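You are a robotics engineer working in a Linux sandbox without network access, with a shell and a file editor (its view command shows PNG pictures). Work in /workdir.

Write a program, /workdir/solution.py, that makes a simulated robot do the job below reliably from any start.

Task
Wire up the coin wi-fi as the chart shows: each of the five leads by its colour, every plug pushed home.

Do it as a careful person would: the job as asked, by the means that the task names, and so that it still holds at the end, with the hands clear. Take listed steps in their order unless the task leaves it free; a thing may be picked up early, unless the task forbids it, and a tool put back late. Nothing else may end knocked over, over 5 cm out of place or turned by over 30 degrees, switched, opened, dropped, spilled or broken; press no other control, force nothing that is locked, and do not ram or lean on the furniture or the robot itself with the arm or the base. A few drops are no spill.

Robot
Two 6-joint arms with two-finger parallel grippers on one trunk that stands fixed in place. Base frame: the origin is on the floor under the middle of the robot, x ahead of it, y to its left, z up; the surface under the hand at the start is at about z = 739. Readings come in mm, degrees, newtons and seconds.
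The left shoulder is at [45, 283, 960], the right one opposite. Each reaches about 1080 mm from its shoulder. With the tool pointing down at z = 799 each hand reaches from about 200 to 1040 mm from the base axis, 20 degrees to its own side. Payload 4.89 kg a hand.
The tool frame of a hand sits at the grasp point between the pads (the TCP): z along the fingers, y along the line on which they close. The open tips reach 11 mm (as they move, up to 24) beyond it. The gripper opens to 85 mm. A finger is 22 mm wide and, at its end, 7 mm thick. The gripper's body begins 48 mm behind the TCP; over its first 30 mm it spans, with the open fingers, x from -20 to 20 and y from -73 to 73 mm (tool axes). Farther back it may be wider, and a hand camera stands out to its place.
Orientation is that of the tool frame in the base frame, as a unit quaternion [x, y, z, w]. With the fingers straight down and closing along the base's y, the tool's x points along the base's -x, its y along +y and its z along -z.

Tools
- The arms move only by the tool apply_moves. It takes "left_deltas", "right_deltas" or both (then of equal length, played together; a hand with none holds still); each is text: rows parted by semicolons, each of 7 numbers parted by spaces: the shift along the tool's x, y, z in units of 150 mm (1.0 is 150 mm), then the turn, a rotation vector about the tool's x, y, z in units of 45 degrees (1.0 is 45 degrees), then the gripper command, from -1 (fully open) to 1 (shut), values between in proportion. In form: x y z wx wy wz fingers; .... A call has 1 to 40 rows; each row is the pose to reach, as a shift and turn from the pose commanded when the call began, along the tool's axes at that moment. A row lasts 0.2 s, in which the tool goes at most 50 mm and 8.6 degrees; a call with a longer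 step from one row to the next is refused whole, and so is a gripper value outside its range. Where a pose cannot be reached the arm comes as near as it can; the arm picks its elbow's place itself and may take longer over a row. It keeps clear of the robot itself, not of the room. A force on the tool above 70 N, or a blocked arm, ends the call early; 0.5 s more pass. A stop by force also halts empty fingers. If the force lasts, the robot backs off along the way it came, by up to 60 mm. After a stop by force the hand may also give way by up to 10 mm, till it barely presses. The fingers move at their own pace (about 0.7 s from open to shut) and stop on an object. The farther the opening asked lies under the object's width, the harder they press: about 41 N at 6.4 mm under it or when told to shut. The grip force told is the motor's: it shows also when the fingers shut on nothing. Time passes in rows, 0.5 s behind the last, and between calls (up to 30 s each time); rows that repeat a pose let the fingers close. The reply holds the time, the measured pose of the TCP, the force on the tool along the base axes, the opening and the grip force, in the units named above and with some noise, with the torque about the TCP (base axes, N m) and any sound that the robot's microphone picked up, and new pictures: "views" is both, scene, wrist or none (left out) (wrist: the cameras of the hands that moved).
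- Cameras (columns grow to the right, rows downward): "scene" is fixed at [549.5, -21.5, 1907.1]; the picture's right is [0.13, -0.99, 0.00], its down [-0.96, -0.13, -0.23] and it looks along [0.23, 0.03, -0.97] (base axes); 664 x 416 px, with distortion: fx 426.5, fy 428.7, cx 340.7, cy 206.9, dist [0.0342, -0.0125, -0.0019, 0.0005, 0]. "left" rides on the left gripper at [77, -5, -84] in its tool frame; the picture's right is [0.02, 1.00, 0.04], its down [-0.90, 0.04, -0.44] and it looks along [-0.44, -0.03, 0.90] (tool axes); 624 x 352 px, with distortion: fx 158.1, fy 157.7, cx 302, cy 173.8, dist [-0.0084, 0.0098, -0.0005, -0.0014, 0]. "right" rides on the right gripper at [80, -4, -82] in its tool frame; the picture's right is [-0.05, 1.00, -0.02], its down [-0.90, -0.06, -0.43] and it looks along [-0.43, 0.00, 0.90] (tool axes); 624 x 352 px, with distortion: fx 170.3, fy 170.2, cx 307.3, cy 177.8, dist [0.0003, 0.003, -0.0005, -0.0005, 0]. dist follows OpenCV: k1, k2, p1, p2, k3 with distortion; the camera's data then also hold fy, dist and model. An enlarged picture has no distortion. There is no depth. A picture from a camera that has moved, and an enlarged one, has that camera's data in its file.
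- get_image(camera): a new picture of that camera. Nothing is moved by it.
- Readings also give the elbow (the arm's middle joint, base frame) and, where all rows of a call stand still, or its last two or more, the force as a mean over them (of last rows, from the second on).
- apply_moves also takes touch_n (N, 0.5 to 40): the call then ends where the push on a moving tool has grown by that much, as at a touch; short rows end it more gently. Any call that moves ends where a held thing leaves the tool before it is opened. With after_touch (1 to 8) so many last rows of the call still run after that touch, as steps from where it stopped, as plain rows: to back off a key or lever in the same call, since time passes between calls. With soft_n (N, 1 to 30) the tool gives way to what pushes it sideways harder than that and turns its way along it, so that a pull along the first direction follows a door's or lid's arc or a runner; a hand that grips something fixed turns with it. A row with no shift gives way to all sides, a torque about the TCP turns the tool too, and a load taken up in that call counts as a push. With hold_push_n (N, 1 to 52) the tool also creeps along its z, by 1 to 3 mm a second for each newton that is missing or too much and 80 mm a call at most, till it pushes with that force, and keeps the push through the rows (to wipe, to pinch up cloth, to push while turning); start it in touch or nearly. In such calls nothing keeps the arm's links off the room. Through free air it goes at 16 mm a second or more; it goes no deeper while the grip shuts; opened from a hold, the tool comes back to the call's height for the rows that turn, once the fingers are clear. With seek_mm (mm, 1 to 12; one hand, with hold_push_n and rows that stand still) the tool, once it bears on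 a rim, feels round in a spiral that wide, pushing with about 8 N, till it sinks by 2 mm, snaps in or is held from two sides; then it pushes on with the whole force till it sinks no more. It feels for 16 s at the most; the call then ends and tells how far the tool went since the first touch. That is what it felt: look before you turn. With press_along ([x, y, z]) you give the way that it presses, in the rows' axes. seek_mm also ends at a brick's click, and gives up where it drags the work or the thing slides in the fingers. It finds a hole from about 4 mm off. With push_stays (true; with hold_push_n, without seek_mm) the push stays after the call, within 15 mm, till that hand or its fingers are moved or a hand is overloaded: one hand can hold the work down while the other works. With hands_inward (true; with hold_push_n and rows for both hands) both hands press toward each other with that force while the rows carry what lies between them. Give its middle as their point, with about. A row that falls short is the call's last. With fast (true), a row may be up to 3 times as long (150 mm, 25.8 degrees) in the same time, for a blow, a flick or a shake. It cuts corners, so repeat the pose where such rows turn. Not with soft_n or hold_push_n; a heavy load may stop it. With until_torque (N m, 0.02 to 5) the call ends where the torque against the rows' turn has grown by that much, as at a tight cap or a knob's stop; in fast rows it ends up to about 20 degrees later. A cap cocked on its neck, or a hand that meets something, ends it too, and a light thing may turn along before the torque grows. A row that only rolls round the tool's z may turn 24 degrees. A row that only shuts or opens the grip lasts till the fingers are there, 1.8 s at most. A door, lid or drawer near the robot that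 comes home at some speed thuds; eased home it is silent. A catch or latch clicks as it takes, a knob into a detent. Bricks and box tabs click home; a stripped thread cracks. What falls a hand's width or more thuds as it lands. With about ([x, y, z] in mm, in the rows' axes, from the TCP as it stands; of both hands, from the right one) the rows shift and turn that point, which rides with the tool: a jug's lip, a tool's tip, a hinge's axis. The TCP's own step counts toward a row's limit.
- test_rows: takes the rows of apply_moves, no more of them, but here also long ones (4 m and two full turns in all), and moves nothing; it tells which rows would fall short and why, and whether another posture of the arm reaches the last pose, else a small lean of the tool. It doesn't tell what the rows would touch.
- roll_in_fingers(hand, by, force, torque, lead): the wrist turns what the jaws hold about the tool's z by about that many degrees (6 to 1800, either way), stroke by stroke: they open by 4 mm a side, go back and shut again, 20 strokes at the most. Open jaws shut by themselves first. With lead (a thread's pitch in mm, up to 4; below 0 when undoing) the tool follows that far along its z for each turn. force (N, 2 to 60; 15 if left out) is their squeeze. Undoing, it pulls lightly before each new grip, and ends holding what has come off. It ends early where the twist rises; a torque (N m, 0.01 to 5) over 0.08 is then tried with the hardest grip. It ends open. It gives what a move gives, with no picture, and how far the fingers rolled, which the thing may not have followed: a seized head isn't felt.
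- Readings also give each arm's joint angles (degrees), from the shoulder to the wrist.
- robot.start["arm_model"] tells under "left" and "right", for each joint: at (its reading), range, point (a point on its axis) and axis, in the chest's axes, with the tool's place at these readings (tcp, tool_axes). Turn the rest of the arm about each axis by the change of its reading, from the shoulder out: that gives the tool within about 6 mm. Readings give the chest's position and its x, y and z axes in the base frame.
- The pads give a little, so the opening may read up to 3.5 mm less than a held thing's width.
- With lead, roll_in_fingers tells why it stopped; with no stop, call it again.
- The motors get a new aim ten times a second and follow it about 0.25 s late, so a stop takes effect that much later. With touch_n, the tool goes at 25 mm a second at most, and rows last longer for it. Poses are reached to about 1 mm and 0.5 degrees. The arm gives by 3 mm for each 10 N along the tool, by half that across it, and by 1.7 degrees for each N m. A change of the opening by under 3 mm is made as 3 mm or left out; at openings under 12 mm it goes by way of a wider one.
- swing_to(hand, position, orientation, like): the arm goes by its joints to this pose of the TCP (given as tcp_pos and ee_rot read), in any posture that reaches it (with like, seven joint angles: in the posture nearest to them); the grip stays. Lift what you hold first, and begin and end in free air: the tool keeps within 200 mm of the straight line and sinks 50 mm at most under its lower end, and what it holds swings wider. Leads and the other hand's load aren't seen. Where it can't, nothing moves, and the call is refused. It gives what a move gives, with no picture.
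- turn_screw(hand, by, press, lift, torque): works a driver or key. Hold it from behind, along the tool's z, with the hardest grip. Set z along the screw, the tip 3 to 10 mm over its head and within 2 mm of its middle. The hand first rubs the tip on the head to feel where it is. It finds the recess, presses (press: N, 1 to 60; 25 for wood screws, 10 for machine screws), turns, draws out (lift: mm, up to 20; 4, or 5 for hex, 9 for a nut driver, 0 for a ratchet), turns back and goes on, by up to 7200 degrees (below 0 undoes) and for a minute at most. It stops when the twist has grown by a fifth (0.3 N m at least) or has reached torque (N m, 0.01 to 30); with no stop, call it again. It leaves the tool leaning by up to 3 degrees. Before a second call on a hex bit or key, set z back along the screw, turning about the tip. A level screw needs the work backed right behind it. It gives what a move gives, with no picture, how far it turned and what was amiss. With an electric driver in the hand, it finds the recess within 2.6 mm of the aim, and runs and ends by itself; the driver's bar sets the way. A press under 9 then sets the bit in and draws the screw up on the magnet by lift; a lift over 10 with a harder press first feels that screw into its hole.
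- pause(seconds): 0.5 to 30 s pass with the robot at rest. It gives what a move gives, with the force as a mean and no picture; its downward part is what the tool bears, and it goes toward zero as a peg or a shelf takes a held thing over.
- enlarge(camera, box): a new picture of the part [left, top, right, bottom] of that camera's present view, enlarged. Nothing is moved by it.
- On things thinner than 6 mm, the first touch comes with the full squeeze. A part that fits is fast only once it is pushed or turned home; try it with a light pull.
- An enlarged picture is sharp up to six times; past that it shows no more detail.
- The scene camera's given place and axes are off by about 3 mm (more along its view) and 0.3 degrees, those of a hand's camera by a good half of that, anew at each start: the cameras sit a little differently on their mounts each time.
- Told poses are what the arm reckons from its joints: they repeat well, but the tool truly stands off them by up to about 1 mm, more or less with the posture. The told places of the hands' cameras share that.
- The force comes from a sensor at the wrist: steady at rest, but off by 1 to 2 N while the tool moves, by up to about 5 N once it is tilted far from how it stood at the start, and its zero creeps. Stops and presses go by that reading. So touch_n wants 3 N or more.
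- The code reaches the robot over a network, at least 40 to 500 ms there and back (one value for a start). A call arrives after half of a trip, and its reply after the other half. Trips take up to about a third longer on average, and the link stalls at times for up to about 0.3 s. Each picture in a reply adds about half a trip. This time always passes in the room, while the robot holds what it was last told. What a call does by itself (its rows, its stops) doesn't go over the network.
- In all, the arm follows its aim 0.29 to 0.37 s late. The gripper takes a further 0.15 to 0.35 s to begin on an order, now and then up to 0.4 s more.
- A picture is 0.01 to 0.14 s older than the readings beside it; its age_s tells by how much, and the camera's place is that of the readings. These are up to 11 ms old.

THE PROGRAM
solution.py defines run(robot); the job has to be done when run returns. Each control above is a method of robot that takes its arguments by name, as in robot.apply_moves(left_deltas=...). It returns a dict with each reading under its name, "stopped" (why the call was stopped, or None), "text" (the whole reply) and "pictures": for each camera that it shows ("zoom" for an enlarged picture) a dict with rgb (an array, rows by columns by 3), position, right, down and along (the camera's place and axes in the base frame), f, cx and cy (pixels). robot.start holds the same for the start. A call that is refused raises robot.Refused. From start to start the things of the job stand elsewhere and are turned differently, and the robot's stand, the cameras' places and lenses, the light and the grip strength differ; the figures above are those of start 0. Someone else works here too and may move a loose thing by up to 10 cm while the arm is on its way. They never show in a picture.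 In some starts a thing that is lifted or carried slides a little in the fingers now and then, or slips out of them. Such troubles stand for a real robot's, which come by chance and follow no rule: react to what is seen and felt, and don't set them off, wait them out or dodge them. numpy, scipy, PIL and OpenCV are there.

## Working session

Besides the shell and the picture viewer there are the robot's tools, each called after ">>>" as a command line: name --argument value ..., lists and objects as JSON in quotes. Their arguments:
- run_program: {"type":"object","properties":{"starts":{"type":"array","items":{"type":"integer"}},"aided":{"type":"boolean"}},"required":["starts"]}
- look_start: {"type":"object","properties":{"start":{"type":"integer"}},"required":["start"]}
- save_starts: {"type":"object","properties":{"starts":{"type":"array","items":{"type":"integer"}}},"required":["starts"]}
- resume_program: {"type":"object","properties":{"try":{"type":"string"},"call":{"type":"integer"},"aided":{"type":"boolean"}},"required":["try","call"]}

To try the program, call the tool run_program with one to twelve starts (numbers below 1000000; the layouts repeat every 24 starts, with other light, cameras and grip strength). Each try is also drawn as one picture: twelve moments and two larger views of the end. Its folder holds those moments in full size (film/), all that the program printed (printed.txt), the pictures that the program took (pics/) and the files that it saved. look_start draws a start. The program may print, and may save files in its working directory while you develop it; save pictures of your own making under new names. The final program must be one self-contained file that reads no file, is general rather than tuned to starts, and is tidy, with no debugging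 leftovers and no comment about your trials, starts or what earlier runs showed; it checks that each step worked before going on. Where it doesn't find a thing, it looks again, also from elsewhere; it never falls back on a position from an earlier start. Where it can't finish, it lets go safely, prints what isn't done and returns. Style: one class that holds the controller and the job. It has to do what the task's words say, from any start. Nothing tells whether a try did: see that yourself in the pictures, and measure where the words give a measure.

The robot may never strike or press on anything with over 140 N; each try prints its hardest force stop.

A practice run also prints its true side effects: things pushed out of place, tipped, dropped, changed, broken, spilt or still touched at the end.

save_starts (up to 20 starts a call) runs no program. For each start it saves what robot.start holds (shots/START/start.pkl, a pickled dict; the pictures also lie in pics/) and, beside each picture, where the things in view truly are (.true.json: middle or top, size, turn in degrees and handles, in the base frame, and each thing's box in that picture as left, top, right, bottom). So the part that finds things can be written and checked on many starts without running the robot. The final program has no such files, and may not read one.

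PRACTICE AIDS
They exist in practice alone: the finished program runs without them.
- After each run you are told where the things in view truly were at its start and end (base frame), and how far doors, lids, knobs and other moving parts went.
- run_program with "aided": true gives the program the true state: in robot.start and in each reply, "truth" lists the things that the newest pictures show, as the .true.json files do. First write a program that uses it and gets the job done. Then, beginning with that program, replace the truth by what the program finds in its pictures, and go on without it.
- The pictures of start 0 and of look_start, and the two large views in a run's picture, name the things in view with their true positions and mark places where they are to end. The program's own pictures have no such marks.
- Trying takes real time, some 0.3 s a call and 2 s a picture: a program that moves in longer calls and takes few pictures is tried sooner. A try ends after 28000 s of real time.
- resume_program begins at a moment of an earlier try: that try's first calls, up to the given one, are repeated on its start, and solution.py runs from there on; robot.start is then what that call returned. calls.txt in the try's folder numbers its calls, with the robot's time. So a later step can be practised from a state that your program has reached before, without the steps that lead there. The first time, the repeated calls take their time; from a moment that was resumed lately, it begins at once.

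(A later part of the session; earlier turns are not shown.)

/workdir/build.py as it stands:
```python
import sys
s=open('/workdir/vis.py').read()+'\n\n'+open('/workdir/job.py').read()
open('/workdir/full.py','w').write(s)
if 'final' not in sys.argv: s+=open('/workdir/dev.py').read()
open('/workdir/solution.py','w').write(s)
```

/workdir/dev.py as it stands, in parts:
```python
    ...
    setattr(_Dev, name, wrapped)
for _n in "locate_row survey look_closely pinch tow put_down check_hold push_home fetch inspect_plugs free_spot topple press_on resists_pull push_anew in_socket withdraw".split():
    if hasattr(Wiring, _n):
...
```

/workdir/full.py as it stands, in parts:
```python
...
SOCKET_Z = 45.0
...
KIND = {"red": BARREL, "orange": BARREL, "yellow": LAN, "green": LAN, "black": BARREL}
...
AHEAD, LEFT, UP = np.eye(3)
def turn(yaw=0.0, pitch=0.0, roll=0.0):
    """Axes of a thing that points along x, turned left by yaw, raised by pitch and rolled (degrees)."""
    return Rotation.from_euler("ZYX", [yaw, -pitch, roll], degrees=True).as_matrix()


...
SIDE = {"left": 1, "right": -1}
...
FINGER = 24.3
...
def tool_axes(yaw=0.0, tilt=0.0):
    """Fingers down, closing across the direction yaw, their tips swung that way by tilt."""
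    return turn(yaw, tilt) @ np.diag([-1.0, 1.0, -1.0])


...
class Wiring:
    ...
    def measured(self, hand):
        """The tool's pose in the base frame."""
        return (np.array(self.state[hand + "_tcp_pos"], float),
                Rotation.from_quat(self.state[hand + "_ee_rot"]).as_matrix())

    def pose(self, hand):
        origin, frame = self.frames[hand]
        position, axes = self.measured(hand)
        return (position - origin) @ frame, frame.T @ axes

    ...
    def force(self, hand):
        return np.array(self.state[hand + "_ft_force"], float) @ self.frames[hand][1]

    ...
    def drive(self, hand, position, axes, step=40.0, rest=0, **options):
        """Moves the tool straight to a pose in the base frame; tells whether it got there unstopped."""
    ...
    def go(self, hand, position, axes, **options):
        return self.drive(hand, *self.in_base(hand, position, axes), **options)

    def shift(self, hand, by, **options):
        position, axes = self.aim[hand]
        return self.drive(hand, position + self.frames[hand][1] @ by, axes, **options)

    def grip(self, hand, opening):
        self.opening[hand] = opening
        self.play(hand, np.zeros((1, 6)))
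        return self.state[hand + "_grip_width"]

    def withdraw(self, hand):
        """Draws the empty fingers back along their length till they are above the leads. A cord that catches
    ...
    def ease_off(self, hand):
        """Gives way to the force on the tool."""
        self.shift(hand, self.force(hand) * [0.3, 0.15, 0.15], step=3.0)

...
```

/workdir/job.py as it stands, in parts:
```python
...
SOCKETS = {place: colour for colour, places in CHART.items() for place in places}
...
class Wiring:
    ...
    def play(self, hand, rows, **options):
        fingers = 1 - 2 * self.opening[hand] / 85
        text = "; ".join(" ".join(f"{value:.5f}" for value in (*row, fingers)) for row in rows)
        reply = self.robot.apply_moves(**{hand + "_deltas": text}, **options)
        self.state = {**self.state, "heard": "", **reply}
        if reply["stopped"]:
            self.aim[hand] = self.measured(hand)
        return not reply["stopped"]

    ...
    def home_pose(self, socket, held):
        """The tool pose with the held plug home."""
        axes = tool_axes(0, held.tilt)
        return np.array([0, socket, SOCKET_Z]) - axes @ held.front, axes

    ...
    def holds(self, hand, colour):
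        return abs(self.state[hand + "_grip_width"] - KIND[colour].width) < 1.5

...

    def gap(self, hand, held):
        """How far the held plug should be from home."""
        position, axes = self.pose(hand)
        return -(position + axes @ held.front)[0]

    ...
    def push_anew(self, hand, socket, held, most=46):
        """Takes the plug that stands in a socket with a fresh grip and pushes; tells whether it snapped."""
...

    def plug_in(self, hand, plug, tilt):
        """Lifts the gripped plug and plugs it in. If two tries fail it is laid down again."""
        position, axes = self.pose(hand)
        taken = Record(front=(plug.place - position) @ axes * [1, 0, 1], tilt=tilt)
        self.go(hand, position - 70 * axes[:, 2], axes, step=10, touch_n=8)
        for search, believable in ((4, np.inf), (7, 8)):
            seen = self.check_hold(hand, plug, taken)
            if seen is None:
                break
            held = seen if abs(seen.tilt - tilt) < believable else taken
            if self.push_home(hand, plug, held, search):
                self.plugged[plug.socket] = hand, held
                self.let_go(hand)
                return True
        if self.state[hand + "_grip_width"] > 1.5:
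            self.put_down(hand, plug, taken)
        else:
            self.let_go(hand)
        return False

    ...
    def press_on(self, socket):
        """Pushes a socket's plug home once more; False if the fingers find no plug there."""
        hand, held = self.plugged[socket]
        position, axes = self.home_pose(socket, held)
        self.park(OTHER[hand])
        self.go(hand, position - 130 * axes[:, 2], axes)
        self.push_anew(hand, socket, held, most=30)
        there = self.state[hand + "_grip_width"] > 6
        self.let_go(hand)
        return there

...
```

```bash
cd /workdir && python build.py && cat > exp_head.py <<'EOF'


class Exp(Wiring):
    def __init__(self, robot, origin, yaw):
        self.robot = robot
        self.state = {"heard": "", **robot.start}
        self.aim = {hand: self.measured(hand) for hand in SIDE}
        self.opening = {hand: 0.0 for hand in SIDE}
        self.frames = dict.fromkeys(SIDE, (np.array(origin), turn(yaw)))
        self.parked = set(); self.plugged = {}; self.tag = ""
        self.F0 = self.M0 = np.zeros(3); self.socket = 0
    def moment(self, hand):
        return 1000 * np.array(self.state[hand + "_moment"], float) @ self.frames[hand][1]
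    def zero(self, hand):
        self.play(hand, np.zeros((4, 6)))
        self.F0, self.M0 = self.force(hand), self.moment(hand)
        print("zero", self.F0.round(1), self.M0.round(), self.state[hand + "_moment"])
    def load(self, hand):
        F = self.force(hand) - self.F0
        return F, self.moment(hand) - self.M0 - np.cross(np.array([0, self.socket, SOCKET_Z]) - self.pose(hand)[0], F)
    def play(self, hand, rows, **o):
        ok = super().play(hand, rows, **o)
        r = self.state
        p, A = self.pose(hand)
        e = Rotation.from_matrix(A @ np.diag([-1., 1, -1])).as_euler("ZYX", degrees=True) * [1, -1, 1]
        F, M = self.load(hand)
        print(self.tag, *p.round(1), "|", *e[:2].round(1), "| F", *F.round(1), "| M", *M.round().astype(int), r["heard"] or "", "STOP" if r["stopped"] else "")
        self.tag = ""
        return ok
    def rock(self, hand, pivot, yaw, pitch, **o):
        _, F = self.frames[hand]
        p, A = self.aim[hand]
        R = F @ turn(yaw, pitch) @ F.T
        c = p + A @ pivot
        self.drive(hand, c + R @ (p - c), R @ A, **o)
    def snapped(self):
        return "snap" in str(self.state["heard"])
EOF
cat full.py exp_head.py > solution.py; cat >> solution.py <<'EOF'
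def run(robot):
    fr = {'left': ([839.1, -293.7, 731.9], -11.86)}
    w = Exp(robot, *fr["left"]); h = "left"
    front = np.array([-16.6, -0.1, 28.0]); w.socket = 225
    w.shift(h, -6 * AHEAD, step=2)
    w.zero(h); w.zero(h)
    print(w.state["text"])
    w.shift(h, 12 * AHEAD, step=1.0, touch_n=3.5)
    for _ in range(9):
        if -w.force(h)[0] > 24 or w.snapped(): break
        w.shift(h, 2.5 * AHEAD + w.force(h) * [0, 0.12, 0.15], step=1.0, rest=3)
    for d in (1, 1, 1, 1, -1, -1, -1, -1, -1, -1, -1, 3):
        if w.snapped(): break
        w.tag = f"z{d}"
        w.shift(h, d * UP, step=1.0, rest=3)
    for d in (1, 1, -3, -1, 2):
        if w.snapped(): break
        w.tag = f"y{d}"
        w.shift(h, d * LEFT, step=1.0, rest=3)
EOF
```

```text
(no output)
```

>>> resume_program --try "017_start1016" --call 172

```text
start 1016: the program ran to its end; ended at 397 s after 26 calls; force stops 0; side effects: red lead b is still touched; picture: runs/020_start1016/film.png
truly, at the start (base frame, mm): red lead middle [757.0, 152.0, 736.0]; red plug middle [836.0, 205.0, 739.0], turned -102.0 degrees; red plug middle [877.0, 121.0, 739.0], turned -81.0 degrees; yellow lead middle [715.0, 34.0, 736.0]; yellow plug middle [813.0, 26.0, 739.0], turned -152.0 degrees; yellow plug middle [753.0, -102.0, 739.0], turned -152.0 degrees; black lead middle [623.0, -210.0, 738.0]; black plug middle [735.0, -167.0, 739.0], turned -114.0 degrees; black plug middle [706.0, -302.0, 740.0], turned -107.0 degrees; orange lead middle [685.0, -276.0, 736.0]; orange plug middle [796.0, -270.0, 739.0], turned -92.0 degrees; orange plug middle [768.0, -327.0, 739.0], turned -88.0 degrees; green lead middle [550.0, -408.0, 736.0]; green plug middle [651.0, -363.0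, 739.0], turned -84.0 degrees; green plug middle [655.0, -461.0, 739.0], turned -93.0 degrees
truly, at the end (base frame, mm): red lead middle [765.0, 39.0, 748.0]; red plug middle [825.0, 184.0, 740.0], turned -51.0 degrees; red plug middle [869.0, -70.0, 777.0], turned -102.0 degrees; yellow lead middle [749.0, -4.0, 746.0]; yellow plug middle [892.0, 12.0, 778.0], turned -102.0 degrees; yellow plug middle [769.0, -122.0, 739.0], turned -135.0 degrees; black lead middle [727.0, -144.0, 747.0]; black plug middle [862.0, -120.0, 778.0], turned -102.0 degrees; black plug middle [749.0, -273.0, 740.0], turned -144.0 degrees; orange lead middle [754.0, -278.0, 755.0]; orange plug middle [852.0, -169.0, 778.0], turned -102.0 degrees; orange plug middle [800.0, -418.0, 778.0], turned -103.0 degrees; green lead middle [550.0, -408.0, 736.0]; green plug middle [651.0, -363.0, 739.0], turned -84.0 degrees; green plug middle [655.0, -461.0, 739.0], turned -93.0 degrees; wiring chart middle [1129.0, -167.0, 911.0], turned -107.0 degrees
 65.8 | -0.2 19.0 | F -0.3 -0.1 -0.2 | M 19 -51 3  
zero [ 0.  -0.6 -0.4] [ 75. -15.   0.] [0.07, -0.03, 0.0]
t: 355.7
left_tcp_pos: [846.9, -65.0, 797.7]
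left_ee_rot: [0.103, 0.981, -0.016, 0.164]
left_ft_force: [-0.1, -0.6, -0.4]
left_mean force: [-0.01, -0.45, -0.23]
left_moment: [0.07, -0.03, 0.0]
left_grip_width: 12.0
left_gripper_force: 47.3
left_joint angles: [24.4, 64.3, 0.0, 48.1, 131.0, 94.2, 11.8]
left_elbow: [406.1, 255.2, 1144.1]
right_tcp_pos: [350.3, -449.5, 1050.7]
right_ee_rot: [0.002, 1.0, 0.0, 0.0]
right_ft_force: [-0.3, -0.3, 0.2]
right_mean force: [-0.38, -0.26, 0.16]
right_moment: [0.06, -0.06, 0.0]
right_grip_width: 23.7
right_gripper_force: 0.2
right_joint angles: [-33.1, -33.1, 0.0, 126.5, 93.4, 90.0, -32.9]
right_elbow: [-131.0, -288.0, 1316.1]
left joints allow a turn about the tool's z of: [180.0, -160.0]
chest position: [-0.0, -0.2, 960.1]
chest axes: [[1.0, 0.0, 0.0], [0.0, 1.0, 0.0], [0.0, 0.0, 1.0]]
 -32.9 224.9 65.6 | -0.1 19.1 | F 0.9 -0.2 0.4 | M -66 26 -12  STOP
 -32.4 224.9 65.8 | -0.2 18.7 | F -6.8 0.6 1.1 | M -47 10 -21  
 -31.6 224.8 65.9 | -0.2 18.6 | F -10.7 0.4 1.8 | M -43 -52 -15  
 -30.3 225.0 66.2 | -0.0 18.0 | F -15.2 2.0 2.5 | M -27 -29 -1  
 -29.4 224.7 66.2 | -0.0 17.8 | F -21.0 2.4 2.4 | M -18 -103 11  
 -28.4 224.8 65.5 | -0.1 17.4 | F -24.7 2.3 2.0 | M -62 -85 -10  
z1 -28.3 224.7 65.5 | -0.1 17.4 | F -26.1 2.9 1.2 | M -109 -71 -20  
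z1 -28.2 224.7 65.6 | -0.1 17.3 | F -25.9 2.3 -0.4 | M -40 -94 17  
z1 -28.2 224.7 65.7 | -0.1 17.2 | F -25.3 2.3 -1.8 | M -66 -99 -4  
z1 -28.0 224.9 66.4 | -0.1 17.1 | F -24.6 2.3 -2.6 | M -81 -105 -6  
z-1 -28.0 224.9 66.4 | -0.1 17.1 | F -24.5 2.3 -2.5 | M -111 -107 -16  
z-1 -28.0 225.0 66.3 | -0.1 17.3 | F -22.6 1.2 -1.0 | M -66 -120 -2  
z-1 -28.0 225.0 66.2 | -0.1 17.6 | F -23.0 1.4 0.9 | M -80 -125 -9  
z-1 -28.0 225.0 66.1 | -0.1 17.6 | F -23.6 1.3 2.3 | M -40 -129 15  
z-1 -27.8 225.0 65.5 | -0.1 17.7 | F -23.3 1.4 3.4 | M -78 -56 9  
z-1 -27.7 225.0 65.5 | -0.1 17.7 | F -24.0 1.5 4.0 | M -53 -80 29  
z-1 -27.7 225.0 65.4 | -0.1 17.7 | F -24.4 1.7 5.4 | M -62 -26 22  
z3 -27.6 225.0 65.4 | -0.1 17.5 | F -23.1 1.1 1.0 | M -21 -107 21  
y1 -27.6 225.0 65.4 | -0.1 17.5 | F -23.0 1.2 0.9 | M -43 -112 18  
y1 -27.6 225.1 65.4 | -0.2 17.5 | F -23.7 -0.6 1.0 | M 22 -65 29  
y-3 -27.5 224.9 65.4 | -0.0 17.4 | F -22.2 2.5 0.6 | M -52 -89 0  
y-1 -27.5 224.7 65.4 | 0.1 17.4 | F -24.6 5.2 1.1 | M -74 -87 0  
y2 -27.4 224.9 65.4 | -0.1 17.5 | F -23.2 1.4 0.7 | M -41 -99 20
```

```bash
cd /workdir && cat >> exp_head.py <<'EOF'
    def truth(self, hand):
        T = self.robot.get_image(camera=hand).get("truth") or []
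        T = T["things"] if isinstance(T, dict) else T
        o, A = self.frames[hand]
        yaw = np.degrees(np.arctan2(A[1, 0], A[0, 0]))
        for t in T:
            c = (np.array(t["centre"]) - o) @ A if "centre" in t else None
            if "plug" in t["name"] and c[2] > 30 and (abs(c[1] - self.socket) < 20 or self.tag == "all"):
                print("     TRUE", t["name"], c.round(1), round(t["yaw"] + 90 - yaw, 1), t["tilt"], t["foot_top_z"], t if self.tag == "all" and abs(c[1] - self.socket) < 20 else "")
        self.tag = ""
EOF
cat full.py exp_head.py > solution.py; cat >> solution.py <<'EOF'
def run(robot):
    fr = {'left': ([839.1, -293.7, 731.9], -11.86)}
    w = Exp(robot, *fr["left"]); h = "left"
    front = np.array([-16.6, -0.1, 28.0]); w.socket = 225
    w.shift(h, -6 * AHEAD, step=2)
    w.zero(h); w.tag = "all"; w.truth(h)
    w.shift(h, 12 * AHEAD, step=1.0, touch_n=3.5); w.truth(h)
    for _ in range(9):
        if -w.force(h)[0] > 24 or w.snapped(): break
        w.shift(h, 2.5 * AHEAD + w.force(h) * [0, 0.12, 0.15], step=1.0); w.truth(h)
    for d in (2, 2, 2, 2):
        if w.snapped(): break
        w.tag = f"z{d}"
        w.shift(h, d * UP + 0.25 * (25 + w.force(h)[0]) * AHEAD, step=1.0); w.truth(h)
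    for d in (-8, -2, -2, -2, -2, 8):
        if w.snapped(): break
        w.tag = f"z{d}"
        w.shift(h, d * UP + 0.25 * (25 + w.force(h)[0]) * AHEAD, step=1.0); w.truth(h)
EOF
```

```text
(no output)
```

>>> resume_program --try "017_start1016" --call 172 --aided true

```text
start 1016: the program ran to its end; ended at 380 s after 35 calls; force stops 0; side effects: red lead b is still touched; picture: runs/021_start1016/film.png
truly, at the start (base frame, mm): red lead middle [757.0, 152.0, 736.0]; red plug middle [836.0, 205.0, 739.0], turned -102.0 degrees; red plug middle [877.0, 121.0, 739.0], turned -81.0 degrees; yellow lead middle [715.0, 34.0, 736.0]; yellow plug middle [813.0, 26.0, 739.0], turned -152.0 degrees; yellow plug middle [753.0, -102.0, 739.0], turned -152.0 degrees; black lead middle [623.0, -210.0, 738.0]; black plug middle [735.0, -167.0, 739.0], turned -114.0 degrees; black plug middle [706.0, -302.0, 740.0], turned -107.0 degrees; orange lead middle [685.0, -276.0, 736.0]; orange plug middle [796.0, -270.0, 739.0], turned -92.0 degrees; orange plug middle [768.0, -327.0, 739.0], turned -88.0 degrees; green lead middle [550.0, -408.0, 736.0]; green plug middle [651.0, -363.0, 739.0], turned -84.0 degrees; green plug middle [655.0, -461.0, 739.0], turned -93.0 degrees
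truly, at the end (base frame, mm): red lead middle [765.0, 38.0, 748.0]; red plug middle [825.0, 184.0, 740.0], turned -51.0 degrees; red plug middle [869.0, -70.0, 777.0], turned -102.0 degrees; yellow lead middle [749.0, -4.0, 746.0]; yellow plug middle [892.0, 12.0, 778.0], turned -102.0 degrees; yellow plug middle [769.0, -122.0, 739.0], turned -135.0 degrees; black lead middle [727.0, -144.0, 747.0]; black plug middle [862.0, -120.0, 778.0], turned -102.0 degrees; black plug middle [749.0, -273.0, 740.0], turned -144.0 degrees; orange lead middle [754.0, -278.0, 755.0]; orange plug middle [852.0, -169.0, 778.0], turned -102.0 degrees; orange plug middle [800.0, -418.0, 778.0], turned -103.0 degrees; green lead middle [550.0, -408.0, 736.0]; green plug middle [651.0, -363.0, 739.0], turned -84.0 degrees; green plug middle [655.0, -461.0, 739.0], turned -93.0 degrees; wiring chart middle [1129.0, -167.0, 911.0], turned -107.0 degrees
1.0, 785.0] {'name': 'red plug', 'centre': [858.0, -67.0, 778.0], 'size': [12.0, 12.0, 48.0], 'yaw': -102.0, 'tilt': 92, 'foot_top_z': [771.0, 785.0]}
     TRUE yellow plug [-11.1 310.   46.1] -0.1 91 [772.0, 785.0] 
     TRUE black plug [-13.3 174.7  46.1] -0.1 91 [772.0, 785.0] 
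     TRUE orange plug [-13.  124.7  46.1] -0.1 90 [771.0, 786.0] 
     TRUE orange plug [ -12.7 -129.7   46.1] -1.1 90 [772.0, 785.0] 
 -34.0 225.0 65.6 | -0.2 19.0 | F -0.0 -0.3 0.5 | M -7 -17 11  STOP
     TRUE red plug [-21.8 225.   46.1] -0.1 92 [770.0, 785.0] 
 -33.1 225.0 65.8 | -0.1 18.7 | F -4.9 -0.1 0.6 | M -67 -45 -7  
     TRUE red plug [-21.8 225.   46.1] -0.1 92 [771.0, 785.0] 
 -31.7 224.7 65.8 | -0.0 18.6 | F -9.3 2.0 0.9 | M -68 3 3  
     TRUE red plug [-20.8 225.2  46.1] -0.1 92 [771.0, 785.0] 
 -30.6 224.8 66.0 | -0.1 18.4 | F -12.2 1.5 1.1 | M -50 -42 -19  
     TRUE red plug [-18.7 224.7  46.1] -0.1 92 [771.0, 785.0] 
 -29.7 224.7 66.2 | -0.0 18.0 | F -20.4 2.3 2.8 | M -61 -96 -23  
     TRUE red plug [-18.7 224.7  46.1] -0.1 92 [771.0, 785.0] 
 -28.5 224.9 65.2 | -0.0 17.4 | F -25.4 2.7 2.1 | M -50 -43 10  
     TRUE red plug [-17.7 224.9  45.1] -0.1 93 [770.0, 785.0] 
z2 -28.5 225.1 65.2 | -0.1 17.5 | F -22.2 1.5 -1.1 | M -38 -52 9  
     TRUE red plug [-17.7 224.9  45.1] -0.1 93 [770.0, 785.0] 
z2 -28.1 224.9 66.4 | -0.1 17.2 | F -24.4 2.3 -3.0 | M -69 -79 2  
     TRUE red plug [-17.7 224.9  46.1] -0.1 91 [771.0, 785.0] 
z2 -27.5 224.9 68.1 | -0.1 17.3 | F -23.8 2.4 -3.1 | M -110 -177 -26  
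     TRUE red plug [-17.7 224.9  48.1] -0.1 87 [772.0, 787.0] 
z2 -27.4 225.0 68.2 | -0.1 17.2 | F -21.3 1.1 -5.9 | M -92 -199 -12  
     TRUE red plug [-17.7 224.9  48.1] -0.1 87 [772.0, 788.0] 
z-8 -26.8 224.7 66.7 | -0.1 17.6 | F -26.1 2.6 3.1 | M -16 -96 -8  
     TRUE red plug [-16.7 225.1  46.1] -0.1 90 [772.0, 785.0] 
z-2 -26.4 224.8 65.6 | -0.1 17.9 | F -24.7 2.1 4.7 | M -31 -105 -30  
     TRUE red plug [-16.7 225.1  46.1] -0.1 92 [770.0, 785.0] 
z-2 -26.3 224.8 65.3 | -0.1 17.9 | F -25.6 2.4 7.3 | M -35 -9 -18  
     TRUE red plug [-16.7 225.1  45.1] -0.1 93 [770.0, 785.0] 
z-2 -26.1 224.7 65.1 | -0.0 18.0 | F -26.0 2.4 8.2 | M -2 -3 -10  
     TRUE red plug [-16.7 225.1  45.1] -0.1 93 [769.0, 785.0] 
z-2 -25.7 224.8 64.4 | -0.0 18.2 | F -26.4 4.3 11.5 | M -13 73 -44  
     TRUE red plug [-16.7 225.1  45.1] -0.1 95 [768.0, 785.0] 
z8 -25.5 224.9 64.6 | -0.0 17.7 | F -18.5 1.7 -1.1 | M -33 -52 3  
     TRUE red plug [-16.7 225.1  45.1] -0.1 94 [769.0, 785.0]
```

```bash
cd /workdir && cat > exp_shove.py <<'EOF'
def run(robot):
    if robot.start["t"] > 200:
        fr = ([839.1, -293.7, 731.9], -11.86); front = np.array([-16.6, -0.1, 28.0]); socket = 225
    else:
        fr = FR1009; front = np.array([-16.5, -0.2, 27.3]); socket = 125
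    w = Exp(robot, *fr); h = "left"; w.socket = socket
    for _ in range(9):
        if -w.force(h)[0] > 24 or w.snapped(): break
        w.shift(h, 2.5 * AHEAD + w.force(h) * [0, 0.12, 0.15], step=1.0)
    w.ease_off(h)
    w.grip(h, 24); w.truth(h)
    A = tool_axes(0, 18.8)
    corner = np.array([-11, 0, FINGER - 1])
    w.go(h, np.array([-28.5 - 12, socket, SOCKET_Z]) - A @ corner, A, step=5, touch_n=5)
    print(w.grip(h, 7)); w.zero(h); w.truth(h)
    for k in range(20):
        if -w.force(h)[0] > 52 or w.snapped(): break
        p, A = w.pose(h)
        off = np.array([0, socket, SOCKET_Z]) - (p + A @ corner)
        w.tag = f"{-off[0]:.1f} {-off[1]:.1f} {-off[2]:.1f} w{w.state[h + '_grip_width']} >"
        w.shift(h, 2.5 * AHEAD + off * [0, 1, 1], step=1.0)
        if k % 2: w.truth(h)
    w.ease_off(h); w.truth(h)
    w.grip(h, 24); w.withdraw(h)
EOF
tail -1 runs/017_start1009/log.txt
python - <<'EOF'
import re
l=open('/workdir/runs/017_start1009/log.txt').read().splitlines()[-1]
fr=eval(l[7:])['left']
s=open('/workdir/exp_shove.py').read().replace('FR1009',repr(fr))
open('/workdir/exp_shove.py','w').write(s)
EOF
cat full.py exp_head.py exp_shove.py > solution.py
```

```text
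frames {'left': ([867.7, 56.1, 744.6], 11.74), 'right': ([869.1, 56.3, 744.6], 11.74), 'scene': ([868.6, 55.1, 744.6], 11.74)}
```

>>> resume_program --try "017_start1016" --call 172 --aided true

```text
start 1016: the program ran to its end; ended at 388 s after 31 calls; force stops 0; side effects: none; picture: runs/022_start1016/film.png
truly, at the start (base frame, mm): red lead middle [757.0, 152.0, 736.0]; red plug middle [836.0, 205.0, 739.0], turned -102.0 degrees; red plug middle [877.0, 121.0, 739.0], turned -81.0 degrees; yellow lead middle [715.0, 34.0, 736.0]; yellow plug middle [813.0, 26.0, 739.0], turned -152.0 degrees; yellow plug middle [753.0, -102.0, 739.0], turned -152.0 degrees; black lead middle [623.0, -210.0, 738.0]; black plug middle [735.0, -167.0, 739.0], turned -114.0 degrees; black plug middle [706.0, -302.0, 740.0], turned -107.0 degrees; orange lead middle [685.0, -276.0, 736.0]; orange plug middle [796.0, -270.0, 739.0], turned -92.0 degrees; orange plug middle [768.0, -327.0, 739.0], turned -88.0 degrees; green lead middle [550.0, -408.0, 736.0]; green plug middle [651.0, -363.0, 739.0], turned -84.0 degrees; green plug middle [655.0, -461.0, 739.0], turned -93.0 degrees
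truly, at the end (base frame, mm): red lead middle [768.0, 37.0, 750.0]; red plug middle [825.0, 184.0, 740.0], turned -50.0 degrees; red plug middle [872.0, -71.0, 778.0], turned -101.0 degrees; yellow lead middle [749.0, -4.0, 746.0]; yellow plug middle [892.0, 12.0, 778.0], turned -102.0 degrees; yellow plug middle [769.0, -122.0, 739.0], turned -135.0 degrees; black lead middle [727.0, -144.0, 747.0]; black plug middle [862.0, -120.0, 778.0], turned -102.0 degrees; black plug middle [749.0, -273.0, 740.0], turned -144.0 degrees; orange lead middle [754.0, -278.0, 755.0]; orange plug middle [852.0, -169.0, 778.0], turned -102.0 degrees; orange plug middle [800.0, -418.0, 778.0], turned -103.0 degrees; green lead middle [550.0, -408.0, 736.0]; green plug middle [651.0, -363.0, 739.0], turned -84.0 degrees; green plug middle [655.0, -461.0, 739.0], turned -93.0 degrees; wiring chart middle [1129.0, -167.0, 911.0], turned -107.0 degrees
 -32.5 224.8 65.9 | -0.2 18.7 | F -7.1 -0.2 0.6 | M 97 -38 34  
 -31.4 224.8 65.9 | -0.1 18.5 | F -11.5 0.0 1.7 | M 31 -47 -4  
 -30.1 224.8 66.4 | -0.0 18.2 | F -16.0 1.6 2.1 | M 60 -44 30  
 -29.0 224.8 65.4 | -0.0 17.8 | F -21.5 2.1 2.3 | M 32 -100 5  
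 -28.5 224.8 65.2 | -0.0 17.3 | F -25.9 1.7 0.7 | M 82 -39 37  
 -28.9 225.0 64.9 | -0.1 18.4 | F -1.2 -2.8 -3.9 | M 104 26 -9  
 -28.9 225.0 65.0 | -0.1 18.4 | F -0.3 -0.4 0.3 | M 39 -2 -19  
     TRUE red plug [-17.7 224.9  45.1] -0.1 94 [769.0, 785.0] 
 -58.2 225.6 63.4 | -0.2 18.8 | F -0.1 -0.4 -0.1 | M 71 -15 45  
 -58.2 225.5 63.4 | 0.4 18.8 | F -0.1 -0.8 -0.2 | M 122 -33 79  
6.9
 -58.2 225.5 63.4 | 0.4 18.8 | F -0.1 -0.8 0.2 | M 125 22 89  
zero [-0.1 -0.8  0.2] [110.  13.  40.] [0.11, -0.01, 0.04]
     TRUE red plug [-17.7 224.9  45.1] -0.1 94 [769.0, 785.0] 
-40.3 0.5 -0.1 w6.9 > -56.4 224.9 63.6 | 0.4 18.8 | F 0.0 0.3 -0.2 | M -70 -45 -38  
-38.5 -0.1 0.1 w6.9 > -53.7 224.9 64.1 | 0.4 18.8 | F -0.4 0.3 0.1 | M -65 -65 -38  
     TRUE red plug [-17.7 224.9  45.1] -0.1 94 [769.0, 785.0] 
-35.8 -0.1 0.6 w6.9 > -51.1 224.7 63.2 | 0.4 18.8 | F -0.7 1.1 0.9 | M -53 -5 -65  
-33.2 -0.3 -0.3 w6.9 > -49.7 225.2 63.7 | 0.4 18.6 | F -3.8 -0.1 0.4 | M -65 -75 -56  
     TRUE red plug [-17.7 224.9  45.1] -0.1 94 [769.0, 785.0] 
-31.9 0.2 0.1 w7.2 > -49.3 225.1 63.8 | 0.3 18.3 | F -11.0 1.1 1.9 | M -100 24 -122  
-31.5 0.1 0.1 w7.2 > -48.9 224.7 63.4 | 0.2 17.9 | F -19.2 2.1 2.6 | M -81 20 -147  
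     TRUE red plug [-17.7 224.9  44.1] -0.1 95 [768.0, 785.0] 
-31.3 -0.2 -0.4 w7.2 > -48.7 224.6 63.3 | 0.3 17.5 | F -25.7 2.3 1.2 | M -59 -38 -141  
-31.2 -0.4 -0.6 w7.2 > -48.4 224.1 62.8 | 0.3 17.1 | F -33.0 3.2 2.1 | M -70 54 -163  
     TRUE red plug [-17.7 224.9  44.1] 0.9 97 [767.0, 785.0] 
-31.0 -0.8 -1.2 w7.2 > -48.2 224.2 62.9 | 0.2 16.7 | F -36.8 1.1 0.4 | M -59 -14 -81  
-31.0 -0.8 -1.3 w7.2 > -44.0 224.9 65.9 | -0.1 17.0 | F -34.2 -0.0 3.0 | M -24 -129 -33 snap 
     TRUE red plug [-13.6 224.7  46.1] -0.1 92 [771.0, 785.0] 
 -45.0 225.7 66.2 | 0.0 18.5 | F -3.9 -1.6 -0.6 | M -98 -159 -13  
     TRUE red plug [-12.8 225.9  46.1] -1.1 90 [772.0, 785.0] 
 -44.2 227.6 67.4 | 0.0 18.5 | F -0.2 0.5 -0.1 | M -77 -33 -50  
 -81.3 227.7 180.0 | 0.0 18.6 | F -0.3 0.5 -0.4 | M -162 -145 -94
```

```bash
cd /workdir && cp job.py job_v4.py && python - <<'EOF'
s=open('job.py').read()
a=s.index('    def gap(self, hand, held):'); b=s.index('    def plug_in(self')
new='''    def front(self, hand, held):
        """Where the front of the held plug's body should be."""
        position, axes = self.pose(hand)
        return position + axes @ held.front

    def gap(self, hand, held):
        return -self.front(hand, held)[0]

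    def push(self, hand, held, rim=np.inf, patience=12):
        """Pushes a plug, harder step by step, till it snaps home, slides in the fingers or shows that it is stuck
        on the socket's rim, at that gap. The socket leads the hand at first. Later the hand keeps to that line,
        as the arm sags under the push, and once it pushes hard it rocks the plug, for so many steps."""
        line, hard = self.front(hand, held), 0
        for _ in range(14 + patience):
            force, front = self.force(hand), self.front(hand, held)
            push = -force[0]
            hard += push > 24
            if self.snapped or front[0] > 4 or (push > 12 and -front[0] > rim) or hard > patience:
                break
            if push < 8:
                line, steer = front, force * [0, 0.12, 0.15]
            else:
                rocking = np.array([0, 1.2 * np.sin(hard - 1.5), 0.6 + 1.5 * np.cos(hard - 1.5)]) * (hard > 0)
                steer = np.clip(line + rocking - front, -2.5, 2.5) * [0, 1, 1]
            self.shift(hand, min(2.5 if push < 20 else 1.6, (50 - push) / 3) * AHEAD + steer, step=1.0)
        if self.snapped:
            self.shift(hand, 0.7 * AHEAD)
        self.ease_off(hand)

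    def in_socket(self, hand):
        """Whether the held plug's nose is held from both sides."""
        forces = []
        for by in (2, -4, 2):
            self.shift(hand, by * LEFT, step=2)
            forces.append(self.force(hand)[1])
        return forces[1] - forces[0] > 7

    def feel_for_socket(self, hand, held, nose, search):
        axes = tool_axes(0, held.tilt)
        self.play(hand, np.zeros((3, 6)), hold_push_n=9, seek_mm=search, press_along=list(axes[0]),
                  about=list(held.front + nose * axes[0]))
        self.aim[hand] = self.measured(hand)

    def resists_pull(self, hand):
        """Draws the held plug back lightly; tells whether it sticks in its socket."""
        self.ease_off(hand)
        sticks = not self.shift(hand, -5 * AHEAD, step=0.3, touch_n=4) and self.force(hand)[0] > -2
        self.ease_off(hand)
        return sticks

    def regrip(self, hand, socket, held, gap, opening):
        """Sets the fingers anew round a plug that stands in its socket; tells whether they got there."""
        position, axes = self.home_pose(socket, held)
        self.grip(hand, KIND[SOCKETS[socket]].width + 12)
        there = self.go(hand, position - gap * AHEAD, axes, step=5, touch_n=5)
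        if there:
            self.grip(hand, opening)
        return there

    def shove(self, hand, socket, tilt):
        """Pushes a tight plug by its shoulders, with the cord loose between the fingers."""
        kind = KIND[SOCKETS[socket]]
        behind = Record(front=[-11, 0, FINGER - 1] + kind.length * tool_axes(0, tilt)[0], tilt=tilt)
        if self.regrip(hand, socket, behind, kind.nose + 1, 7):
            self.push(hand, behind)

    def push_home(self, hand, plug, held, search):
        """Feels the held plug into its socket and pushes it home; takes it back and tells so if that fails."""
        nose = KIND[plug.colour].nose
        home, axes = self.home_pose(plug.socket, held)
        before = home - (nose + 5) * AHEAD
        self.snapped = False
        if (self.go(hand, before + [-10, 0, 22], axes, step=10, touch_n=10)
                and self.go(hand, before, axes, step=5, touch_n=8, rest=1) and self.holds(hand, plug.colour)):
            self.shift(hand, before - self.pose(hand)[0])
            self.shift(hand, home - before, step=1.0, touch_n=3.5)
            rim = max(self.gap(hand, held) - 1.5, nose - 4)
            self.push(hand, held, rim)
            if not self.snapped and self.gap(hand, held) > rim - 1 and not self.in_socket(hand):
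                self.feel_for_socket(hand, held, nose, search)
                self.push(hand, held, rim)
            if not self.snapped and self.gap(hand, held) > rim - 1 and self.in_socket(hand):
                self.push(hand, held)
            if not self.snapped and self.resists_pull(hand):
                self.shove(hand, plug.socket, held.tilt)
                if not self.snapped:
                    self.regrip(hand, plug.socket, held, 3, 0)
        if not self.snapped:
            self.shift(hand, -20 * AHEAD, step=3, touch_n=35)
        return self.snapped

'''
s=s[:a]+new+s[b:]
s=s.replace('''        self.state = {**self.state, "heard": "", **reply}
''','''        self.state = {**self.state, "heard": "", **reply}
        self.snapped = (self.snapped or "snap" in str(self.state["heard"])) and "pop" not in str(self.state["heard"])
''')
s=s.replace('''        self.parked = set()
        self.tints''','''        self.parked = set()
        self.snapped = False
        self.tints''')
s=s.replace('''        self.push_anew(hand, socket, held, most=30)
        there = self.state[hand + "_grip_width"] > 6
''','''        self.snapped = False
        if self.regrip(hand, socket, held, 5, 0) and self.holds(hand, SOCKETS[socket]):
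            self.push(hand, Record(front=held.front + 2 * axes[0], tilt=held.tilt), patience=1)
        there = self.state[hand + "_grip_width"] > 6
''')
open('job.py','w').write(s)
d=open('dev.py').read().replace('push_anew in_socket','shove regrip in_socket')
open('dev.py','w').write(d)
e=open('exp_head.py').read().replace('''    def snapped(self):
        return "snap" in str(self.state["heard"])
''','').replace('self.parked = set();','self.parked = set(); self.snapped = False;')
open('exp_head.py','w').write(e)
EOF
python build.py
grep -h -o -E "w=[0-9.]+ [a-z][a-z ,]+" runs/0{0,1}*/log.txt | sed 's/w=[0-9.]* //' | sed 's/ *row *$//' | sort | uniq -c | sort -rn | head -20
grep -h -B2 -A6 "> resists_pull" runs/017*/log.txt | sed 's/^ *//' | cut -c1-140 | head -50
```

```text
   1739 score
    447 snap  
    214 pitch
      9 thud  
      6 snap 
      5 snap
      2 pop  
      1 pop
#76 l t=128 p=[-21.7, 125.5, 64.6] ypr=[-0.0, 18.1, 0.2] F=[-3.5, -3.0, -2.3] w=11.5   
< push_anew False
> resists_pull [left, {front=[-16.5, -0.2, 27.3] tilt=18.77 score=0.74}] 
#77 l t=129 p=[-21.7, 125.5, 64.6] ypr=[-0.0, 18.2, 0.2] F=[-2.5, -0.8, -1.6] w=11.5   
#78 l t=131 p=[-21.6, 125.3, 64.6] ypr=[-0.0, 18.4, 0.2] F=[0.5, 0.8, -2.4] w=11.5  row 6 (left hand): TOUCH 
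#79 l t=132 p=[-21.6, 125.4, 64.7] ypr=[-0.1, 18.2, 0.1] F=[0.0, -1.8, -2.0] w=11.5   
< resists_pull True
< push_home True
#80 l t=133 p=[-21.3, 126.3, 65.8] ypr=[0.0, 18.7, -0.1] F=[1.3, 0.1, -1.6] w=23.6   
--
#229 l t=433 p=[-16.6, 224.7, 69.5] ypr=[0.1, 13.4, -0.1] F=[-0.5, -4.0, -5.4] w=11.7   
< push_anew False
> resists_pull [left, {front=[-13.0, -0.0, 29.4] tilt=13.80 score=0.75}] 
#230 l t=434 p=[-16.6, 224.7, 69.4] ypr=[0.2, 13.5, -0.1] F=[-0.7, -2.9, -4.3] w=11.7   
#231 l t=436 p=[-16.8, 224.8, 69.5] ypr=[0.1, 13.6, -0.1] F=[-0.5, -1.1, -0.1] w=11.7  row 5 (left hand): TOUCH 
#232 l t=437 p=[-16.7, 224.8, 69.5] ypr=[0.1, 13.4, -0.2] F=[-1.0, -2.9, -1.5] w=11.7   
< resists_pull True
< push_home True
#233 l t=438 p=[-16.2, 225.7, 71.6] ypr=[-0.2, 13.6, 0.3] F=[-0.3, -0.8, -0.1] w=23.7   grep: runs/00*/log.txt: No such file or directory
```

```bash
cd /workdir && python - <<'EOF'
s=open('job.py').read()
a=s.index('    def resists_pull('); b=s.index('    def regrip(')
s=s[:a]+'''    def resists_pull(self, hand):
        """Draws the held plug back lightly; tells whether it sticks in its socket."""
        self.shift(hand, -4 * AHEAD, step=1.0)
        sticks = self.force(hand)[0] > 3
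        self.ease_off(hand)
        return sticks

'''+s[b:]
open('job.py','w').write(s)
EOF
python build.py
```

```text
(no output)
```

>>> run_program --starts '[1009,1016,1020,1021,1022,1023]'

```text
start 1009: the program ran to its end; ended at 814 s after 396 calls; force stops 0; side effects: none; picture: runs/023_start1009/film.png
truly, at the start (base frame, mm): red lead middle [594.0, 431.0, 748.0]; red plug middle [700.0, 506.0, 751.0], turned -57.0 degrees; red plug middle [675.0, 402.0, 751.0], turned -51.0 degrees; yellow lead middle [663.0, 267.0, 748.0]; yellow plug middle [769.0, 327.0, 751.0], turned -84.0 degrees; yellow plug middle [763.0, 227.0, 751.0], turned -81.0 degrees; black lead middle [658.0, 87.0, 748.0]; black plug middle [740.0, 102.0, 751.0], turned -116.0 degrees; black plug middle [774.0, 60.0, 751.0], turned -86.0 degrees; orange lead middle [692.0, -60.0, 748.0]; orange plug middle [755.0, 34.0, 751.0], turned -52.0 degrees; orange plug middle [793.0, -33.0, 751.0], turned -62.0 degrees; green lead middle [667.0, -156.0, 749.0]; green plug middle [778.0, -183.0, 751.0], turned -107.0 degrees; green plug middle [729.0, -239.0, 751.0], turned -118.0 degrees
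truly, at the end (base frame, mm): red lead middle [700.0, 328.0, 768.0]; red plug middle [783.0, 406.0, 790.0], turned -78.0 degrees; red plug middle [810.0, 274.0, 789.0], turned -78.0 degrees; yellow lead middle [746.0, 215.0, 771.0]; yellow plug middle [795.0, 357.0, 790.0], turned -78.0 degrees; yellow plug middle [848.0, 103.0, 790.0], turned -79.0 degrees; black lead middle [747.0, 120.0, 766.0]; black plug middle [820.0, 225.0, 789.0], turned -78.0 degrees; black plug middle [855.0, 54.0, 789.0], turned -78.0 degrees; orange lead middle [780.0, 34.0, 773.0]; orange plug middle [831.0, 176.0, 789.0], turned -78.0 degrees; orange plug middle [882.0, -73.0, 789.0], turned -79.0 degrees; green lead middle [783.0, -73.0, 768.0]; green plug middle [867.0, 5.0, 789.0], turned -77.0 degrees; green plug middle [894.0, -122.0, 790.0], turned -78.0 degrees
plugged 10 setbacks 0

start 1016: the program ran to its end; ended at 818 s after 400 calls; force stops 0; side effects: none; picture: runs/023_start1016/film.png
truly, at the start (base frame, mm): red lead middle [757.0, 152.0, 736.0]; red plug middle [836.0, 205.0, 739.0], turned -102.0 degrees; red plug middle [877.0, 121.0, 739.0], turned -81.0 degrees; yellow lead middle [715.0, 34.0, 736.0]; yellow plug middle [813.0, 26.0, 739.0], turned -152.0 degrees; yellow plug middle [753.0, -102.0, 739.0], turned -152.0 degrees; black lead middle [623.0, -210.0, 738.0]; black plug middle [735.0, -167.0, 739.0], turned -114.0 degrees; black plug middle [706.0, -302.0, 740.0], turned -107.0 degrees; orange lead middle [685.0, -276.0, 736.0]; orange plug middle [796.0, -270.0, 739.0], turned -92.0 degrees; orange plug middle [768.0, -327.0, 739.0], turned -88.0 degrees; green lead middle [550.0, -408.0, 736.0]; green plug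 middle [651.0, -363.0, 739.0], turned -84.0 degrees; green plug middle [655.0, -461.0, 739.0], turned -93.0 degrees
truly, at the end (base frame, mm): red lead middle [790.0, 13.0, 757.0]; red plug middle [900.0, 61.0, 778.0], turned -102.0 degrees; red plug middle [872.0, -71.0, 778.0], turned -102.0 degrees; yellow lead middle [788.0, -100.0, 764.0]; yellow plug middle [892.0, 12.0, 778.0], turned -102.0 degrees; yellow plug middle [838.0, -242.0, 778.0], turned -102.0 degrees; black lead middle [753.0, -191.0, 757.0]; black plug middle [861.0, -120.0, 778.0], turned -102.0 degrees; black plug middle [827.0, -291.0, 778.0], turned -102.0 degrees; orange lead middle [754.0, -278.0, 755.0]; orange plug middle [852.0, -169.0, 778.0], turned -101.0 degrees; orange plug middle [800.0, -418.0, 778.0], turned -103.0 degrees; green lead middle [708.0, -382.0, 757.0]; green plug middle [818.0, -340.0, 779.0], turned -102.0 degrees; green plug middle [791.0, -467.0, 778.0], turned -102.0 degrees
plugged 10 setbacks 0

start 1020: the program ran to its end; ended at 896 s after 416 calls; force stops 0; side effects: none; picture: runs/023_start1020/film.png
truly, at the start (base frame, mm): red lead middle [634.0, 149.0, 743.0]; red plug middle [694.0, 239.0, 745.0], turned -59.0 degrees; red plug middle [751.0, 158.0, 745.0], turned -81.0 degrees; yellow lead middle [702.0, 142.0, 742.0]; yellow plug middle [794.0, 212.0, 745.0], turned -79.0 degrees; yellow plug middle [813.0, 114.0, 745.0], turned -79.0 degrees; black lead middle [757.0, 36.0, 742.0]; black plug middle [855.0, 75.0, 745.0], turned -106.0 degrees; black plug middle [856.0, -51.0, 745.0], turned -114.0 degrees; orange lead middle [654.0, -139.0, 743.0]; orange plug middle [752.0, -94.0, 745.0], turned -85.0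 degrees; orange plug middle [757.0, -155.0, 745.0], turned -75.0 degrees; green lead middle [657.0, -188.0, 742.0]; green plug middle [783.0, -134.0, 745.0], turned -89.0 degrees; green plug middle [729.0, -280.0, 745.0], turned -113.0 degrees
truly, at the end (base frame, mm): red lead middle [778.0, 205.0, 761.0]; red plug middle [878.0, 275.0, 783.0], turned -93.0 degrees; red plug middle [872.0, 141.0, 783.0], turned -92.0 degrees; yellow lead middle [793.0, 98.0, 775.0]; yellow plug middle [877.0, 225.0, 784.0], turned -92.0 degrees; yellow plug middle [868.0, -34.0, 784.0], turned -92.0 degrees; black lead middle [774.0, 8.0, 760.0]; black plug middle [871.0, 90.0, 784.0], turned -92.0 degrees; black plug middle [863.0, -84.0, 783.0], turned -92.0 degrees; orange lead middle [786.0, -83.0, 765.0]; orange plug middle [868.0, 40.0, 783.0], turned -91.0 degrees; orange plug middle [859.0, -214.0, 784.0], turned -92.0 degrees; green lead middle [762.0, -199.0, 762.0]; green plug middle [864.0, -134.0, 784.0], turned -92.0 degrees; green plug middle [857.0, -264.0, 784.0], turned -92.0 degrees
plugged 10 setbacks 0

start 1021: the program ran to its end; ended at 702 s after 348 calls; force stops 0; side effects: none; picture: runs/023_start1021/film.png
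truly, at the start (base frame, mm): red lead middle [752.0, 276.0, 743.0]; red plug middle [864.0, 303.0, 746.0], turned -114.0 degrees; red plug middle [807.0, 148.0, 746.0], turned -142.0 degrees; yellow lead middle [674.0, 70.0, 743.0]; yellow plug middle [776.0, 114.0, 746.0], turned -103.0 degrees; yellow plug middle [770.0, -23.0, 746.0], turned -117.0 degrees; black lead middle [620.0, -212.0, 744.0]; black plug middle [710.0, -163.0, 746.0], turned -91.0 degrees; black plug middle [734.0, -250.0, 746.0], turned -90.0 degrees; orange lead middle [695.0, -272.0, 743.0]; orange plug middle [756.0, -218.0, 746.0], turned -92.0 degrees; orange plug middle [824.0, -269.0, 746.0], turned -74.0 degrees; green lead middle [616.0, -390.0, 743.0]; green plug middle [716.0, -359.0, 746.0], turned -109.0 degrees; green plug middle [713.0, -478.0, 746.0], turned -111.0 degrees
truly, at the end (base frame, mm): red lead middle [755.0, 91.0, 764.0]; red plug middle [854.0, 156.0, 785.0], turned -92.0 degrees; red plug middle [851.0, 21.0, 785.0], turned -92.0 degrees; yellow lead middle [774.0, -22.0, 767.0]; yellow plug middle [854.0, 106.0, 785.0], turned -91.0 degrees; yellow plug middle [848.0, -153.0, 785.0], turned -92.0 degrees; black lead middle [754.0, -113.0, 762.0]; black plug middle [849.0, -29.0, 785.0], turned -91.0 degrees; black plug middle [845.0, -204.0, 785.0], turned -91.0 degrees; orange lead middle [766.0, -204.0, 769.0]; orange plug middle [848.0, -79.0, 785.0], turned -91.0 degrees; orange plug middle [841.0, -333.0, 784.0], turned -93.0 degrees; green lead middle [745.0, -315.0, 763.0]; green plug middle [846.0, -254.0, 785.0], turned -91.0 degrees; green plug middle [842.0, -384.0, 785.0], turned -91.0 degrees
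plugged 10 setbacks 0

start 1022: the program ran to its end; ended at 878 s after 396 calls; force stops 0; side effects: none; picture: runs/023_start1022/film.png
truly, at the start (base frame, mm): red lead middle [633.0, 309.0, 743.0]; red plug middle [755.0, 337.0, 746.0], turned -95.0 degrees; red plug middle [708.0, 236.0, 746.0], turned -93.0 degrees; yellow lead middle [639.0, -45.0, 745.0]; yellow plug middle [667.0, 64.0, 746.0], turned -49.0 degrees; yellow plug middle [771.0, -25.0, 746.0], turned -63.0 degrees; black lead middle [719.0, -46.0, 744.0]; black plug middle [820.0, 26.0, 746.0], turned -103.0 degrees; black plug middle [798.0, -72.0, 746.0], turned -103.0 degrees; orange lead middle [703.0, -161.0, 745.0]; orange plug middle [782.0, -106.0, 746.0], turned -101.0 degrees; orange plug middle [822.0, -229.0, 746.0], turned -112.0 degrees; green lead middle [743.0, -414.0, 743.0]; green plug middle [784.0, -318.0, 746.0], turned -27.0 degrees; green plug middle [820.0, -342.0, 746.0], turned -28.0 degrees
truly, at the end (base frame, mm): red lead middle [739.0, 144.0, 763.0]; red plug middle [828.0, 220.0, 785.0], turned -83.0 degrees; red plug middle [844.0, 86.0, 785.0], turned -83.0 degrees; yellow lead middle [776.0, 28.0, 772.0]; yellow plug middle [836.0, 170.0, 785.0], turned -83.0 degrees; yellow plug middle [866.0, -87.0, 785.0], turned -83.0 degrees; black lead middle [777.0, -82.0, 764.0]; black plug middle [850.0, 36.0, 785.0], turned -83.0 degrees; black plug middle [871.0, -137.0, 785.0], turned -84.0 degrees; orange lead middle [797.0, -150.0, 763.0]; orange plug middle [856.0, -13.0, 785.0], turned -83.0 degrees; orange plug middle [886.0, -266.0, 785.0], turned -84.0 degrees; green lead middle [788.0, -258.0, 763.0]; green plug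 middle [879.0, -187.0, 785.0], turned -83.0 degrees; green plug middle [894.0, -316.0, 785.0], turned -83.0 degrees
plugged 10 setbacks 0

start 1023: the program ran to its end; ended at 841 s after 389 calls; force stops 0; side effects: none; picture: runs/023_start1023/film.png
truly, at the start (base frame, mm): red lead middle [661.0, 564.0, 739.0]; red plug middle [776.0, 570.0, 742.0], turned -119.0 degrees; red plug middle [707.0, 440.0, 742.0], turned -143.0 degrees; yellow lead middle [625.0, 330.0, 739.0]; yellow plug middle [734.0, 311.0, 742.0], turned -124.0 degrees; yellow plug middle [687.0, 230.0, 742.0], turned -127.0 degrees; black lead middle [634.0, 129.0, 739.0]; black plug middle [720.0, 201.0, 742.0], turned -69.0 degrees; black plug middle [737.0, 139.0, 742.0], turned -60.0 degrees; orange lead middle [720.0, 11.0, 739.0]; orange plug middle [768.0, 121.0, 742.0], turned -45.0 degrees; orange plug middle [851.0, -53.0, 742.0], turned -102.0 degrees; green lead middle [720.0, 1.0, 740.0]; green plug middle [836.0, 52.0, 742.0], turned -98.0 degrees; green plug middle [797.0, -106.0, 742.0], turned -123.0 degrees
truly, at the end (base frame, mm): red lead middle [693.0, 358.0, 759.0]; red plug middle [772.0, 447.0, 781.0], turned -76.0 degrees; red plug middle [804.0, 316.0, 781.0], turned -76.0 degrees; yellow lead middle [742.0, 255.0, 764.0]; yellow plug middle [786.0, 399.0, 781.0], turned -76.0 degrees; yellow plug middle [848.0, 147.0, 781.0], turned -77.0 degrees; black lead middle [748.0, 159.0, 759.0]; black plug middle [817.0, 268.0, 781.0], turned -76.0 degrees; black plug middle [859.0, 98.0, 781.0], turned -76.0 degrees; orange lead middle [787.0, 79.0, 757.0]; orange plug middle [829.0, 219.0, 780.0], turned -76.0 degrees; orange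 plug middle [890.0, -28.0, 781.0], turned -77.0 degrees; green lead middle [791.0, -36.0, 760.0]; green plug middle [872.0, 50.0, 781.0], turned -77.0 degrees; green plug middle [904.0, -76.0, 781.0], turned -76.0 degrees
plugged 10 setbacks 0
```

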